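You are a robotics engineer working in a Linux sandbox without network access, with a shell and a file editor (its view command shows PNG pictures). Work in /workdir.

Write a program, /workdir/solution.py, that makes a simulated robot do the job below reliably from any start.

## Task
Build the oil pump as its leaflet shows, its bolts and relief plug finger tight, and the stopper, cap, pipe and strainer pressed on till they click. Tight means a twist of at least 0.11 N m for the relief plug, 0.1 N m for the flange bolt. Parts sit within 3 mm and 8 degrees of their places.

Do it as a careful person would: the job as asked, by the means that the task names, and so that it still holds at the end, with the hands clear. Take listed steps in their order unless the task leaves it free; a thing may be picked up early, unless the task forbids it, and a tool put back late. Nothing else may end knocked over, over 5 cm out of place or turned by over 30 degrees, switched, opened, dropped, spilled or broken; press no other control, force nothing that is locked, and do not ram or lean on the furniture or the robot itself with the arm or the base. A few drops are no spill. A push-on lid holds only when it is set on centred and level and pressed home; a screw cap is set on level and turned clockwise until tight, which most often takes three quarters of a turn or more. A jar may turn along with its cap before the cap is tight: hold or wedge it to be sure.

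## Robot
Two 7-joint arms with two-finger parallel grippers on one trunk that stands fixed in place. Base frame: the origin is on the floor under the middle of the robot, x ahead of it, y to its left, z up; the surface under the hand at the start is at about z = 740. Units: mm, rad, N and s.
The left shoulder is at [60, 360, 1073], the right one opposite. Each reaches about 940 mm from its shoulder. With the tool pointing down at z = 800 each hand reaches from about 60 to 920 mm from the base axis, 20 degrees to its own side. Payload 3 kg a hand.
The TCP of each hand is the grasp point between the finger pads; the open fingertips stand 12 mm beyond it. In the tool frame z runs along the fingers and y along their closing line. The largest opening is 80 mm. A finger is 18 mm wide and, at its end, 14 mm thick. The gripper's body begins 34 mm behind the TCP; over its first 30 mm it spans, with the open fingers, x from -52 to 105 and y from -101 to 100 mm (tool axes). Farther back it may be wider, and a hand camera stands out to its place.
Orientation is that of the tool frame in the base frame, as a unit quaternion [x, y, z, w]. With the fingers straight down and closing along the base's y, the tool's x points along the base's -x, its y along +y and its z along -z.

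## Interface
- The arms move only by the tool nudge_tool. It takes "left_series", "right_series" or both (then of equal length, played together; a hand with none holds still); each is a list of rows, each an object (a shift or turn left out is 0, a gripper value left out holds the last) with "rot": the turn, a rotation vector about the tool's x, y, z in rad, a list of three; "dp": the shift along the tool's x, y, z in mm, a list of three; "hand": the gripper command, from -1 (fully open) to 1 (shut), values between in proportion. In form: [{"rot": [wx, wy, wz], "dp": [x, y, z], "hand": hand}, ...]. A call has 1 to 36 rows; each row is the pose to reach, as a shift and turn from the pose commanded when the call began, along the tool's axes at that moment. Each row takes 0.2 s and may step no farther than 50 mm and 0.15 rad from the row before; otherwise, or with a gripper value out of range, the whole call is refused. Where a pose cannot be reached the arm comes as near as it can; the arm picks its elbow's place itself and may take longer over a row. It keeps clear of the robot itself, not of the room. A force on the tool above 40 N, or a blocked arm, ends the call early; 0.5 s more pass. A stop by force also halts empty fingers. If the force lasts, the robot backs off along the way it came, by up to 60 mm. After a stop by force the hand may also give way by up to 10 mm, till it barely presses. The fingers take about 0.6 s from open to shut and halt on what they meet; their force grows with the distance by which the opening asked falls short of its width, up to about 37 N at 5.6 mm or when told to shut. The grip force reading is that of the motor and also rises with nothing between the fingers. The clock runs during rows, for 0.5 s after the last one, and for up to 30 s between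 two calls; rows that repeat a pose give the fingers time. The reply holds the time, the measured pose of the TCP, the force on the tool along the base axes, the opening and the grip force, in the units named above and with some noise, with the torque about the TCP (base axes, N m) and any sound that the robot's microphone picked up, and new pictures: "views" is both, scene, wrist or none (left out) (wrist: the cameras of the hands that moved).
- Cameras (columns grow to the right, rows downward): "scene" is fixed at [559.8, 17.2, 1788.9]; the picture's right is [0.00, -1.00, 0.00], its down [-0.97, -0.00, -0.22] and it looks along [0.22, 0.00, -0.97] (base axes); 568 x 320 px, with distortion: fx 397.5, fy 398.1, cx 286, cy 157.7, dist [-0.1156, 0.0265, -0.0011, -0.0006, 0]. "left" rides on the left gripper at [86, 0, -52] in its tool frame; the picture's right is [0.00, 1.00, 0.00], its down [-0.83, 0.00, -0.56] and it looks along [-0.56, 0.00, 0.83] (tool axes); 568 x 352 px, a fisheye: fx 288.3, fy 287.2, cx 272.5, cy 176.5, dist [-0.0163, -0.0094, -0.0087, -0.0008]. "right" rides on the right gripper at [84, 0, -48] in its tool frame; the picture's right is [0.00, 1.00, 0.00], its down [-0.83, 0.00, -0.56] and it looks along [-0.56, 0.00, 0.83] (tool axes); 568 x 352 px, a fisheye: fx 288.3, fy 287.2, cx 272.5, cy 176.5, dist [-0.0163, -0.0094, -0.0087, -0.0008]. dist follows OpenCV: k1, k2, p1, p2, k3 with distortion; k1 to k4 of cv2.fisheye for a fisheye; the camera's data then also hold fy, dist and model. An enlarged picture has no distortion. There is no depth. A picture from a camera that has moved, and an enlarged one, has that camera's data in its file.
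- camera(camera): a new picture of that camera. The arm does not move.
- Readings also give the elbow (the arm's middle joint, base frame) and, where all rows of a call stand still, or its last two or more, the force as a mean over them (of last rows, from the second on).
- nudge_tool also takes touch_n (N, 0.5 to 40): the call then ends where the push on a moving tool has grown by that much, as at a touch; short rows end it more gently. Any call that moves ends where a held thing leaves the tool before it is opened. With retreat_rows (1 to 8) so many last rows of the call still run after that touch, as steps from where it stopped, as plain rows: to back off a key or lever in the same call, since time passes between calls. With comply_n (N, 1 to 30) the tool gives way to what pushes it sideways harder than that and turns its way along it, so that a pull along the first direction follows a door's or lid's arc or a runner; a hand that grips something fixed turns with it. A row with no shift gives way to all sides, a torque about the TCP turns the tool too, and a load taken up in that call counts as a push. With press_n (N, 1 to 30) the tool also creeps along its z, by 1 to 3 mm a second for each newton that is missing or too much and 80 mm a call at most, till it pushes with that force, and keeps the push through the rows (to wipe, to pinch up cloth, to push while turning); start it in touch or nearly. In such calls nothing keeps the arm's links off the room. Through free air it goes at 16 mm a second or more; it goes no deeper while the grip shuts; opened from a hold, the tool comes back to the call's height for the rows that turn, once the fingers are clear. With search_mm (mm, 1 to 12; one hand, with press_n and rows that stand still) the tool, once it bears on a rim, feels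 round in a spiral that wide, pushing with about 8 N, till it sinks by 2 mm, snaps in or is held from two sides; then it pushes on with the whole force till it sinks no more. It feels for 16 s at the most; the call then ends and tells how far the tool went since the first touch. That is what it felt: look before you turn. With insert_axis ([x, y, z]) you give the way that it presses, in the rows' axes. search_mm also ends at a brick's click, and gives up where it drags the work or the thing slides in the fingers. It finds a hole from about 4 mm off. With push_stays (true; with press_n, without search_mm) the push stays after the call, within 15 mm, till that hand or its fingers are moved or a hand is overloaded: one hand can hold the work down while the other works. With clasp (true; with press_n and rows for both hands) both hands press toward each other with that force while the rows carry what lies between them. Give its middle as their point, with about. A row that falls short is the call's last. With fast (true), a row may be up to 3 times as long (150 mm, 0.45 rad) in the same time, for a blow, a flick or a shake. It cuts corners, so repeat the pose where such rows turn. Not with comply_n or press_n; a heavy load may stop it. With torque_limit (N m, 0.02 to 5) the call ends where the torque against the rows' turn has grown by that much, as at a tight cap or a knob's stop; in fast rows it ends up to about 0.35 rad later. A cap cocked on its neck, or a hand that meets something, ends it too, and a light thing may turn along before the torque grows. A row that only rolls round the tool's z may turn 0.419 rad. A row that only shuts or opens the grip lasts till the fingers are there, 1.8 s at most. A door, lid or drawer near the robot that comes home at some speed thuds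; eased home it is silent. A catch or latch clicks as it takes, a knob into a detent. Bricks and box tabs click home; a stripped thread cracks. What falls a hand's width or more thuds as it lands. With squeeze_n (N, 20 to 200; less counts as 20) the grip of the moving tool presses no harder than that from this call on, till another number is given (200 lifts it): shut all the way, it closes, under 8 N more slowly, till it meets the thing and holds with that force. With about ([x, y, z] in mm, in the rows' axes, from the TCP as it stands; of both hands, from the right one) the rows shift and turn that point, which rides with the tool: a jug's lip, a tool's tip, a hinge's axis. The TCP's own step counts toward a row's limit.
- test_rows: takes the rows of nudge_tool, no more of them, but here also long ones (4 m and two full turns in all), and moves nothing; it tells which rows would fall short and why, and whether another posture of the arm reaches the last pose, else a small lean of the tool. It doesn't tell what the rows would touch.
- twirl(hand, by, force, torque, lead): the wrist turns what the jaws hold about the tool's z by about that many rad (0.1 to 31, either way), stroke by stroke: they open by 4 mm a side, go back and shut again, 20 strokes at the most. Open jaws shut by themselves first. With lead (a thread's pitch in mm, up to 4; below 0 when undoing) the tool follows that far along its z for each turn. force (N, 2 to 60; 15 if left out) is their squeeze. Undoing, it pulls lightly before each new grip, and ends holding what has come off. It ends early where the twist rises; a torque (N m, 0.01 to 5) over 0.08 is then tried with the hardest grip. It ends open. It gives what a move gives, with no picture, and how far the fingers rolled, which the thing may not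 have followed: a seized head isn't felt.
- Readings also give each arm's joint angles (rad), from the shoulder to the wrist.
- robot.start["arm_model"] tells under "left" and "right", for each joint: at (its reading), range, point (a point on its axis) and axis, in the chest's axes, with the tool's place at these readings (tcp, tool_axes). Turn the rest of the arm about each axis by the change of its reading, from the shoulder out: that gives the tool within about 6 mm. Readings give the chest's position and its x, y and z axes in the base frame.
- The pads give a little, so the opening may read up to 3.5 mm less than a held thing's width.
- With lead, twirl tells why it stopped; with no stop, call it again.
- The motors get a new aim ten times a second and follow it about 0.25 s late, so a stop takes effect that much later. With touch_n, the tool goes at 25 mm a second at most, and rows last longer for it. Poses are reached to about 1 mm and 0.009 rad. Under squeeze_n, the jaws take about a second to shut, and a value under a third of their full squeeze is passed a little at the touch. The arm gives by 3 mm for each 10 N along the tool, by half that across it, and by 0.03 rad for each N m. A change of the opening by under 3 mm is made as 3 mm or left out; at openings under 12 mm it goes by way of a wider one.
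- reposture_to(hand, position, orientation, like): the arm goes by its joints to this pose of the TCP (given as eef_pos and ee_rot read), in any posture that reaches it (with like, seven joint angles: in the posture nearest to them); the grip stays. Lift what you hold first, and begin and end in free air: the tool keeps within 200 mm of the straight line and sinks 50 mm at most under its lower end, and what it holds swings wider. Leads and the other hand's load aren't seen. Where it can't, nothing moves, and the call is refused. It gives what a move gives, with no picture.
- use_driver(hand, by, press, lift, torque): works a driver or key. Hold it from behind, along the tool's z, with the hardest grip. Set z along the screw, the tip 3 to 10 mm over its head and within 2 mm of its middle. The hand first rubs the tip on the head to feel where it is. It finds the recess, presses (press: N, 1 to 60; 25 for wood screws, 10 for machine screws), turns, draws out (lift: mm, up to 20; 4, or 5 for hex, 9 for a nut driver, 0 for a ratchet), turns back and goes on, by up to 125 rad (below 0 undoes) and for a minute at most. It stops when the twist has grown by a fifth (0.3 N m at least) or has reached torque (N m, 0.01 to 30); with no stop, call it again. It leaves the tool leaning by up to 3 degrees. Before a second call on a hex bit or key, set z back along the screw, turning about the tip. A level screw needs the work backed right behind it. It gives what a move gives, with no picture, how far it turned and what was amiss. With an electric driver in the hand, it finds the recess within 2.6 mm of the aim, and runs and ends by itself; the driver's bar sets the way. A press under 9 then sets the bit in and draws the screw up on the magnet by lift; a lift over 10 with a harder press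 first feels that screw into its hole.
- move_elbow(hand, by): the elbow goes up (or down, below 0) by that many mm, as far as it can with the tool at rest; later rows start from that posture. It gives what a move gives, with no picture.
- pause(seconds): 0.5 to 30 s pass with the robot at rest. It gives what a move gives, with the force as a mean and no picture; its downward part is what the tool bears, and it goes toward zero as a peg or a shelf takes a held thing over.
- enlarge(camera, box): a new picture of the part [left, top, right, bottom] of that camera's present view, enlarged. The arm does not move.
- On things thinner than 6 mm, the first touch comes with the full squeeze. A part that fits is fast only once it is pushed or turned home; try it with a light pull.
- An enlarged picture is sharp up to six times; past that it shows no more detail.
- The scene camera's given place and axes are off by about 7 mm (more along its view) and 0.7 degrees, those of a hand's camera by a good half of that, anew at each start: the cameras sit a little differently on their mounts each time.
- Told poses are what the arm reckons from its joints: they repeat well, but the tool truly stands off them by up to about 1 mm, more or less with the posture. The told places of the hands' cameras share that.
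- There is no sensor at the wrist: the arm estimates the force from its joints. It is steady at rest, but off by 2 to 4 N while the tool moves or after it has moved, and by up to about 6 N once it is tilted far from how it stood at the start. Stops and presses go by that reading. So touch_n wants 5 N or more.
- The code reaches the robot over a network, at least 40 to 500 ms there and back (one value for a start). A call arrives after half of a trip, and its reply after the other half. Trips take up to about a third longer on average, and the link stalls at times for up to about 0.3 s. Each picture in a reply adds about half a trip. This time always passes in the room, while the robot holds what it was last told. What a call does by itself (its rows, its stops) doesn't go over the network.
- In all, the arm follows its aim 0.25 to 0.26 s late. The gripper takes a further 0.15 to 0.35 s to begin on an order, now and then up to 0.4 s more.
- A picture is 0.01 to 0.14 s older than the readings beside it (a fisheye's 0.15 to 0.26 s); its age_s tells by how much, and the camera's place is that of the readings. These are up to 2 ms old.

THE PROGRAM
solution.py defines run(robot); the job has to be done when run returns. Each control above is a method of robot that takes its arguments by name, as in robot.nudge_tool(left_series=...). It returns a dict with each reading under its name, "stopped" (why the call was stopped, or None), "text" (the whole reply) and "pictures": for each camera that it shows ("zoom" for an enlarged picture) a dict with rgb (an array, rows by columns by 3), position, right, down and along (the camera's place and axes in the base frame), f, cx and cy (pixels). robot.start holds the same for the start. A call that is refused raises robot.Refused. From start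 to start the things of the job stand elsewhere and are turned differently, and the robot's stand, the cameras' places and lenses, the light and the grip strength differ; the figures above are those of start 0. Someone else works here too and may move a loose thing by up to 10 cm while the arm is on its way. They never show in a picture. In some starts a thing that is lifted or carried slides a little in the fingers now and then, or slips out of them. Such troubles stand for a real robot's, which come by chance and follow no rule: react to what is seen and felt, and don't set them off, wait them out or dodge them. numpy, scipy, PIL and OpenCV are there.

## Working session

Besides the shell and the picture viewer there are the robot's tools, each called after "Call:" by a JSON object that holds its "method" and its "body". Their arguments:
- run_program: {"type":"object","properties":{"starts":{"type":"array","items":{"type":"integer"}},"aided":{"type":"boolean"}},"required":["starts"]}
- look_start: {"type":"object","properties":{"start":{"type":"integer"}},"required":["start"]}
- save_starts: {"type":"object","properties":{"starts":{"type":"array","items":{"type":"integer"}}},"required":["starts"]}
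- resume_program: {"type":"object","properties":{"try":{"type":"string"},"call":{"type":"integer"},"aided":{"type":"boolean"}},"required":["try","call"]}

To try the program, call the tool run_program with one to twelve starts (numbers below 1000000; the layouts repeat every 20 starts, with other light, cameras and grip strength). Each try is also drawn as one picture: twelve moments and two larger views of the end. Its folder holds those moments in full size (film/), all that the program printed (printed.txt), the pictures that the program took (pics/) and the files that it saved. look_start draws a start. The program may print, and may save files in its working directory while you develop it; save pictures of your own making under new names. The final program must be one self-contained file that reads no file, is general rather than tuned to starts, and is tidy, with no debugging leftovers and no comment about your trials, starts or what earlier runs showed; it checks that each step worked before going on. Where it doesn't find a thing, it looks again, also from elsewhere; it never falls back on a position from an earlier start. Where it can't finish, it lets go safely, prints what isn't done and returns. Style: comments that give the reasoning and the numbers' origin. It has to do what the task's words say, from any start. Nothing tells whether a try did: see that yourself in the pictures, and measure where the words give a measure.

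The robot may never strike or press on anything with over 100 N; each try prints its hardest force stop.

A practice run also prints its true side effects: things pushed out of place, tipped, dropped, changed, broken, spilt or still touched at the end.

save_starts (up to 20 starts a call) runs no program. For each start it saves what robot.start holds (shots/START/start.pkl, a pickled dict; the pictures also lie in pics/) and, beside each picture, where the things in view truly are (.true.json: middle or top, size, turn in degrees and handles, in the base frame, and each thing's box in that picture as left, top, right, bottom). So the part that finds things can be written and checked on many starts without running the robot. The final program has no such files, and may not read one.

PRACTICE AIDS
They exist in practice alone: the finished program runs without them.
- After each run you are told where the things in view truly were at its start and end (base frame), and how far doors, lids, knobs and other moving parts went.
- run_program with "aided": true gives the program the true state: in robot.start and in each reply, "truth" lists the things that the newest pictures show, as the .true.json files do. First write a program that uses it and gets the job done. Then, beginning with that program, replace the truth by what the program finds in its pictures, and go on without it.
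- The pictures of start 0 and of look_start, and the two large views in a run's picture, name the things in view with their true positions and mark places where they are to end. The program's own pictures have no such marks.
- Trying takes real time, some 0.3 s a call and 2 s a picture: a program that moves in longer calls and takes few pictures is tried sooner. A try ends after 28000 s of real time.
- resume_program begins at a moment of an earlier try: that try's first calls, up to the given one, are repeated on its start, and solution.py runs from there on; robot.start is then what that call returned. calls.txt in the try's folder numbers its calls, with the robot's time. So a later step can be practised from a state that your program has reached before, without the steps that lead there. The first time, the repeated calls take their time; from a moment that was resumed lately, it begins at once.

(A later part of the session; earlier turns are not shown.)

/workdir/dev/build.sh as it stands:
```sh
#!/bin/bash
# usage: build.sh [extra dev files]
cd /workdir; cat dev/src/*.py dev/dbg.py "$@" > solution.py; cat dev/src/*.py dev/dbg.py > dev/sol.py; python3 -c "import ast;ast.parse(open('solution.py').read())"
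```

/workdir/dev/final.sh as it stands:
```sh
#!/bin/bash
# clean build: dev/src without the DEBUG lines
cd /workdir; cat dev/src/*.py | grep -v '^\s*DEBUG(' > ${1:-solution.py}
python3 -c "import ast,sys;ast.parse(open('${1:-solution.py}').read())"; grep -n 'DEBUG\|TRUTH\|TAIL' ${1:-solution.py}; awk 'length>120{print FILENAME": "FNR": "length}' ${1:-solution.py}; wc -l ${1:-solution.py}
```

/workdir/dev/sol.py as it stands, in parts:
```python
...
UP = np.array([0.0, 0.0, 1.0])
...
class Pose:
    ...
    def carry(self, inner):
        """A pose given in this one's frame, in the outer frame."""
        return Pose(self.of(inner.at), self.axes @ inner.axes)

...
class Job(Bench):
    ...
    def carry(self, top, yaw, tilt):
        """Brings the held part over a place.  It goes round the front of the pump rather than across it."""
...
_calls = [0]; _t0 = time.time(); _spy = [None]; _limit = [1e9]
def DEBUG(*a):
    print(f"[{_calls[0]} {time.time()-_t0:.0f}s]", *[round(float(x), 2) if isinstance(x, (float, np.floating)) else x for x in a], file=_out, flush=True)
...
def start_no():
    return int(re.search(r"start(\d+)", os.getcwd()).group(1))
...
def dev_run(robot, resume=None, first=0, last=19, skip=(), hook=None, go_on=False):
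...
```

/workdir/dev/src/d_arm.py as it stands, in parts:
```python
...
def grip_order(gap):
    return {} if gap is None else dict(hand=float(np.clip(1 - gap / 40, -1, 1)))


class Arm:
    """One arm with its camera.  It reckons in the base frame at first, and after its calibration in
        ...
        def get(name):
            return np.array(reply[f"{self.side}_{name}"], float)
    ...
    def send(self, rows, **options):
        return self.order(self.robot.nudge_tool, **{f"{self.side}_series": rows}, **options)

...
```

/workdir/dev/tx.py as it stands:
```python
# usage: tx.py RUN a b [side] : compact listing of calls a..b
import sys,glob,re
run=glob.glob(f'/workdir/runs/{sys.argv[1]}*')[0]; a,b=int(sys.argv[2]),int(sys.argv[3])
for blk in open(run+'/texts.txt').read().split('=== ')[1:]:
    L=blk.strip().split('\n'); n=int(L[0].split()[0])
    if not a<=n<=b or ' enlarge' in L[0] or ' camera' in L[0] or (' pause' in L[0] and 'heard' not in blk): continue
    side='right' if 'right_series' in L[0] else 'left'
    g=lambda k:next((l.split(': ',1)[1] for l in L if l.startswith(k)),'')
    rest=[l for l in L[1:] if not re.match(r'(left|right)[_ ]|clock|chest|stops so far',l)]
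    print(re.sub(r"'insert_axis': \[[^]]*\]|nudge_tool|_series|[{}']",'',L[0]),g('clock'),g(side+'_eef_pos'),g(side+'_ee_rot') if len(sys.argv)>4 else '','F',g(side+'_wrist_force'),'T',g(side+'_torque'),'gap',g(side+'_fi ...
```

```bash
cd /workdir && cat dev/r_23.py; cat dev/r_27.py; ls dev/*.py | tr '\n' ' '; grep "state" runs/031_start122/out.txt | tr '\n' ' '
```

```text
def run(robot):
    n = start_no()
    names = {70: ["short gear", "dowel 1", "relief plunger", "relief plug", "flange bolt 3", "collar", "pipe"],
             71: ["long gear", "dowel 2", "relief spring", "gasket", "stopper", "cap", "strainer"],
             72: ["relief plug", "gasket", "cover", "flange bolt 1", "sprocket", "pipe"],
             73: ["relief spring", "flange bolt 2", "stopper", "collar", "sprocket", "cap", "pipe", "strainer"],
             74: ["long gear", "dowel 1", "relief plug", "cover", "flange bolt 3", "cap", "pipe"],
             75: ["short gear", "dowel 2", "relief plunger", "gasket", "flange bolt 4", "stopper", "strainer"],
             76: ["relief plunger", "relief spring", "relief plug", "cover", "collar", "sprocket", "strainer"],
             77: ["long gear", "gasket", "cover", "flange bolt 2", "stopper", "pipe"],
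             78: ["short gear", "long gear", "dowel 1", "dowel 2", "cover", "collar", "cap"],
             79: ["relief plug", "flange bolt 4", "stopper", "collar", "sprocket", "cap", "pipe", "strainer"],
             80: ["short gear", "relief spring", "gasket", "cover", "flange bolt 1", "pipe", "strainer"],
             81: ["dowel 1", "dowel 2", "relief plunger", "cover", "flange bolt 2", "sprocket", "cap"]}[n]
    def hook(job):
        tighten = Job.tighten
        Job.tighten = lambda self, part: tighten(self, part) if part.shape is PLUG and n in (71, 73, 79) else None
        job.shows_in_tower(job.parts[4])
        inject(job, names, n)
    dev_run(robot, skip=[k for k in (9, 10, 11, 12) if k != 9 + n % 4], hook=hook, go_on=True)
def slide(job, amounts):
    """the part is taken so much higher than the program believes"""
    take = Job.take; lower = Job.lower; trim = Arm.trim; d = [0]
    def my_take(self, part, grip):
        d[0] = amounts.pop(part.name, 0) if part.pose.lean < 5 else 0
        s = d[0]; grip.at = grip.at + UP * s
        take(self, part, grip)
        if s:
            DEBUG("SLIDE", part.name, s); grip.at = grip.at - UP * s; self.holding[2].at += UP * s @ grip.arm.tool.axes
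    Job.take = my_take
def run(robot):
    n = start_no()
    S = {112: {"short gear": 12, "long gear": 15, "cover": 7, "pipe": 14, "cap": 6, "strainer": 6, "relief plug": 5},
         113: {"short gear": 8, "long gear": 11, "dowel 1": 4, "relief plunger": 4, "relief spring": 4, "pipe": 9, "sprocket": 5, "stopper": 5, "collar": 4, "flange bolt 2": 4},
         114: {"short gear": 13, "long gear": 18, "pipe": 16, "cover": 5}}.get(n, {})
    names = {115: ["short gear", "long gear", "gasket", "cover"], 116: ["short gear", "long gear", "gasket", "cover"],
             117: ["short gear", "long gear", "gasket", "cover"], 118: ["short gear", "long gear", "gasket", "cover"],
             119: ["short gear", "long gear", "gasket", "cover"], 120: ["short gear", "long gear", "gasket", "cover"]}.get(n, [])
    def hook(job):
        Job.tighten = lambda self, part: None
        slide(job, S); inject(job, names, n)
    dev_run(robot, skip=[9, 11, 12] + ([4, 5] if names else []), last=9 if names else 19, hook=hook, go_on=True)
dev/ba.py dev/base0.py dev/dbg.py dev/ed.py dev/ends.py dev/eps.py dev/final_024.py dev/geo.py dev/jstat.py dev/jx.py dev/lint.py dev/mock.py dev/mont.py dev/ov.py dev/pics.py dev/r_21.py dev/r_22.py dev/r_23.py dev/r_25.py dev/r_27.py dev/r_28.py dev/r_29.py dev/r_30.py dev/r_32.py dev/r_all.py dev/sol.py dev/t1.py dev/t10.py dev/t11.py dev/t12.py dev/t13.py dev/t14.py dev/t15.py dev/t16.py dev/t17.py dev/t18.py dev/t19.py dev/t2.py dev/t20.py dev/t21.py dev/t22.py dev/t23.py dev/t24.py dev/t25.py dev/t26.py dev/t3.py dev/t4.py dev/t5.py dev/t6.py dev/t7.py dev/t8.py dev/t9.py dev/tx.py dev/views.py dev/x_collect.py dev/x_data.py dev/x_lib.py dev/x_mech.py dev/x_run.py [77 203s] state 0 [98 237s] state 1 [118 270s] state 2 [171 364s] state 3 [224 469s] state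 4 [247 498s] state 5 [270 526s] state 6 [375 731s] state 7 [393 764s] state 8 [416 833s] state 9 [557 1503s] state 10 [705 2080s] state 11 [860 2630s] state 12 [995 3237s] state 13 [1034 3366s] state 14 [1057 3424s] state 15 [1078 3475s] state 16 [1120 3610s] state 17 [1159 3751s] state 18 [1206 3910s] state 19 
```

```bash
cd /workdir && for f in runs/031_*/out.txt runs/022_start5*/out.txt runs/022_start6[0-3]/out.txt; do awk -v s=${f:5:12} '/  grip /{g=$1; gl=$0} /LOST.*slipped/{sub(/\[/,"",g); n=$1; sub(/\[/,"",n); sub(/^\[[^]]*\] */,"",gl); l=$0; sub(/^.*LOST the /,"",l); sub(/ slipped out of the fingers/,"",l); print s, n, "+"n-g, l, "|", gl}' $f; done; python3 dev/tx.py 030_start98 220 223 | cut -c1-330
```

```text
031_start121 280 +3 relief plug [-95.7  72.5  16.9] | grip [ 0.6 -0.  -0.1] 18.0 [-0.1 -0.2 -0.1]
031_start121 315 +3 relief plug [-64.1  32.9  28.2] | grip [ 0.3 -0.1 -0.7] 18.0 [-2.7 -2.5 -1.4]
031_start121 1078 +3 stopper [ -5.9 149.7  15.7] | grip [ 0.3  0.1 -0. ] 16.7 [-0.9  0.6 -0.3]
031_start121 1353 +5 strainer [ -60.  -146.8    4.7] | grip [-0.1 -0.3  0.2] 42.8 [-3.1  0.9 -0.7]
031_start124 257 +3 relief spring [-81.6 103.6  20.4] | grip [-0.3  0.2  0. ] 11.2 [-1.7 -1.6  1.9]
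031_start126 246 +3 relief plunger [-75.9 103.5   2.5] | grip [0.6 0.8 0.3] 12.6 [1.  0.1 1.3]
031_start126 1141 +5 collar [  57.1 -263.5   -9.7] | grip [0.4 0.  0.1] 20.8 [-1.6 -2.3  2. ]
031_start126 1176 +2 collar [  66.3 -303.5  -19.8] | grip [ 0.3 -0.3  0.4] 20.5 [ 1.1 -2.   1.2]
031_start126 1295 +3 pipe [ 26.4 239.6  62.5] | grip [ 0.2 -0.4  0.6] 16.0 [-0.5 -0.8  2.1]
031_start127 184 +3 dowel 2 [-15.2 109.1  19.9] | grip [ 0.5  0.1 -0.1] 6.7 [ 0.6 -0.3 -1.6]
031_start127 356 +4 relief plug [-96.2  -7.8  17.9] | grip [ 0.8 -0.3  0.2] 18.1 [-0.8 -2.4 -0.5]
031_start127 511 +2 cover [  55.  -218.2   -3.7] | grip [ 0.2 -0.2  0.5] 59.4 [ 1.  -0.7  0.4]
031_start128 1078 +3 sprocket [   0.9 -251.9   -8.3] | grip [ 0.3 -0.1  0.4] 43.6 [ 0.5 -0.2 -2.7]
031_start128 1116 +5 sprocket [   1.3 -206.7    5.2] | grip [-0.4  0.2 -0.6] 42.8 [-0.4  0.8 -2.2]
031_start129 1153 +3 pipe [ 27.7 239.8  61.1] | grip [-0.2 -0.1 -0.2] 16.0 [ 0.3 -0.3 -1.1]
031_start129 1228 +6 strainer [-51.8 -91.2  59.6] | grip [ 0.5  0.1 -0.1] 42.8 [0.3 1.2 4.6]
031_start130 285 +4 relief plug [-66.  -95.8  26.6] | grip [ 0.1 -0.4  0.7] 18.1 [-0.7 -0.2 -0.6]
031_start130 319 +3 relief plug [  0.9 -95.8  50.2] | grip [-0.2 -0.8 -0.2] 18.1 [-0.6 -1.4  4.1]
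031_start132 296 +3 relief plug [-34.8 258.6  16.9] | grip [0.3 0.6 0.4] 18.1 [1.2 0.4 2.1]
031_start132 497 +3 cover [ -66.9 -207.8   14.3] | grip [-0.5  0.2 -0.3] 59.6 [ 1.2 -1.1  2.8]
022_start57/ 406 +2 cover [  44.8 -183.3   64.6] | grip [ 0.2 -0.1  0.5] 59.4 [ 0.3  0.3 -1.4]
022_start62/ 131 +2 dowel 1 [-17.5 265.7   8.8] | grip [ 0.3 -0.1  0.2] 6.8 [-0.7 -0.9  2.5]
022_start62/ 1163 +1 cap [  69.  -376.1  -15.3] | grip [0.2 0.2 0. ] 19.1 [-1.  -0.3  0.4]
220  left: 4, touch_n: 8 297.4 [774.3, 395.0, 783.5]  F [-0.4, 0.6, 1.5] T [-0.19, 0.34, -0.15] gap 27.7 
221  left: 2, squeeze_n: 200 298.9 [774.4, 395.0, 783.3]  F [-0.4, 0.7, 1.4] T [-0.2, 0.36, -0.13] gap 18.1 
222  left: 3 300.4 [774.2, 394.9, 803.3]  F [-0.9, -0.3, -0.2] T [0.09, -0.03, -0.13] gap 0.0 stopped in row 3 (left hand): the held thing left the tool; the commanded pose is now the measured one
```

```bash
cd /workdir && cat > dev/r_33.py <<'EOF'
def inject_p(job, seed, first, later):
    rng = np.random.default_rng(seed); seen = {}; send = Arm.send; carry = Job.carry; armed = [None]
    def my_carry(self, *a):
        n = self.holding[0].name; k = seen[n] = seen.get(n, 0) + 1
        armed[0] = n if rng.random() < (first(n) if k == 1 else later if k < 4 else 0) else None
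        try: return carry(self, *a)
        finally: armed[0] = None
    def my_send(self, rows, **o):
        if armed[0] and job.holding and job.holding[1].arm is self and len(rows) > 6:
            k = int(rng.integers(1, len(rows) + 1)); n = armed[0]; armed[0] = None; total = len(rows)
            rows = [dict(r, **(grip_order(min(80, self.gap + 9)) if i >= k else {})) for i, r in enumerate((rows + rows[-1:] * 3)[:k + 3])]
            send(self, rows, **o)
            DEBUG("INJECT", n, k, total, self.at)
            send(self, [dict(dp=(UP * 25 @ self.tool.axes).tolist())]); send(self, [grip_order(0)] * 2)
            return dict(self.reply, stopped="injected")
        return send(self, rows, **o)
    Arm.send = my_send; Job.carry = my_carry
def run(robot):
    n = start_no()
    def hook(job):
        Job.tighten = lambda self, part: None
        mount = Job.mount
        def limited(self, part):
            _limit[0] = _calls[0] + 330
            if _calls[0] > 1500: raise RuntimeError("enough")
            return mount(self, part)
        Job.mount = limited
        inject_p(job, n, lambda name: 0.3 if name.split()[-1] in ("gear", "gasket", "cover") else 0.7 if "bolt" in name else 0.55, 0.2)
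    dev_run(robot, skip=[k for k in (9, 10, 11, 12) if k % 2 != n % 2], hook=hook, go_on=True)
EOF
dev/build.sh dev/r_33.py; awk 'length>120{print FILENAME": "FNR": "length}' <(cat dev/src/*.py | grep -v '^\s*DEBUG(')
```

```text
/dev/fd/63: 602: 121
```

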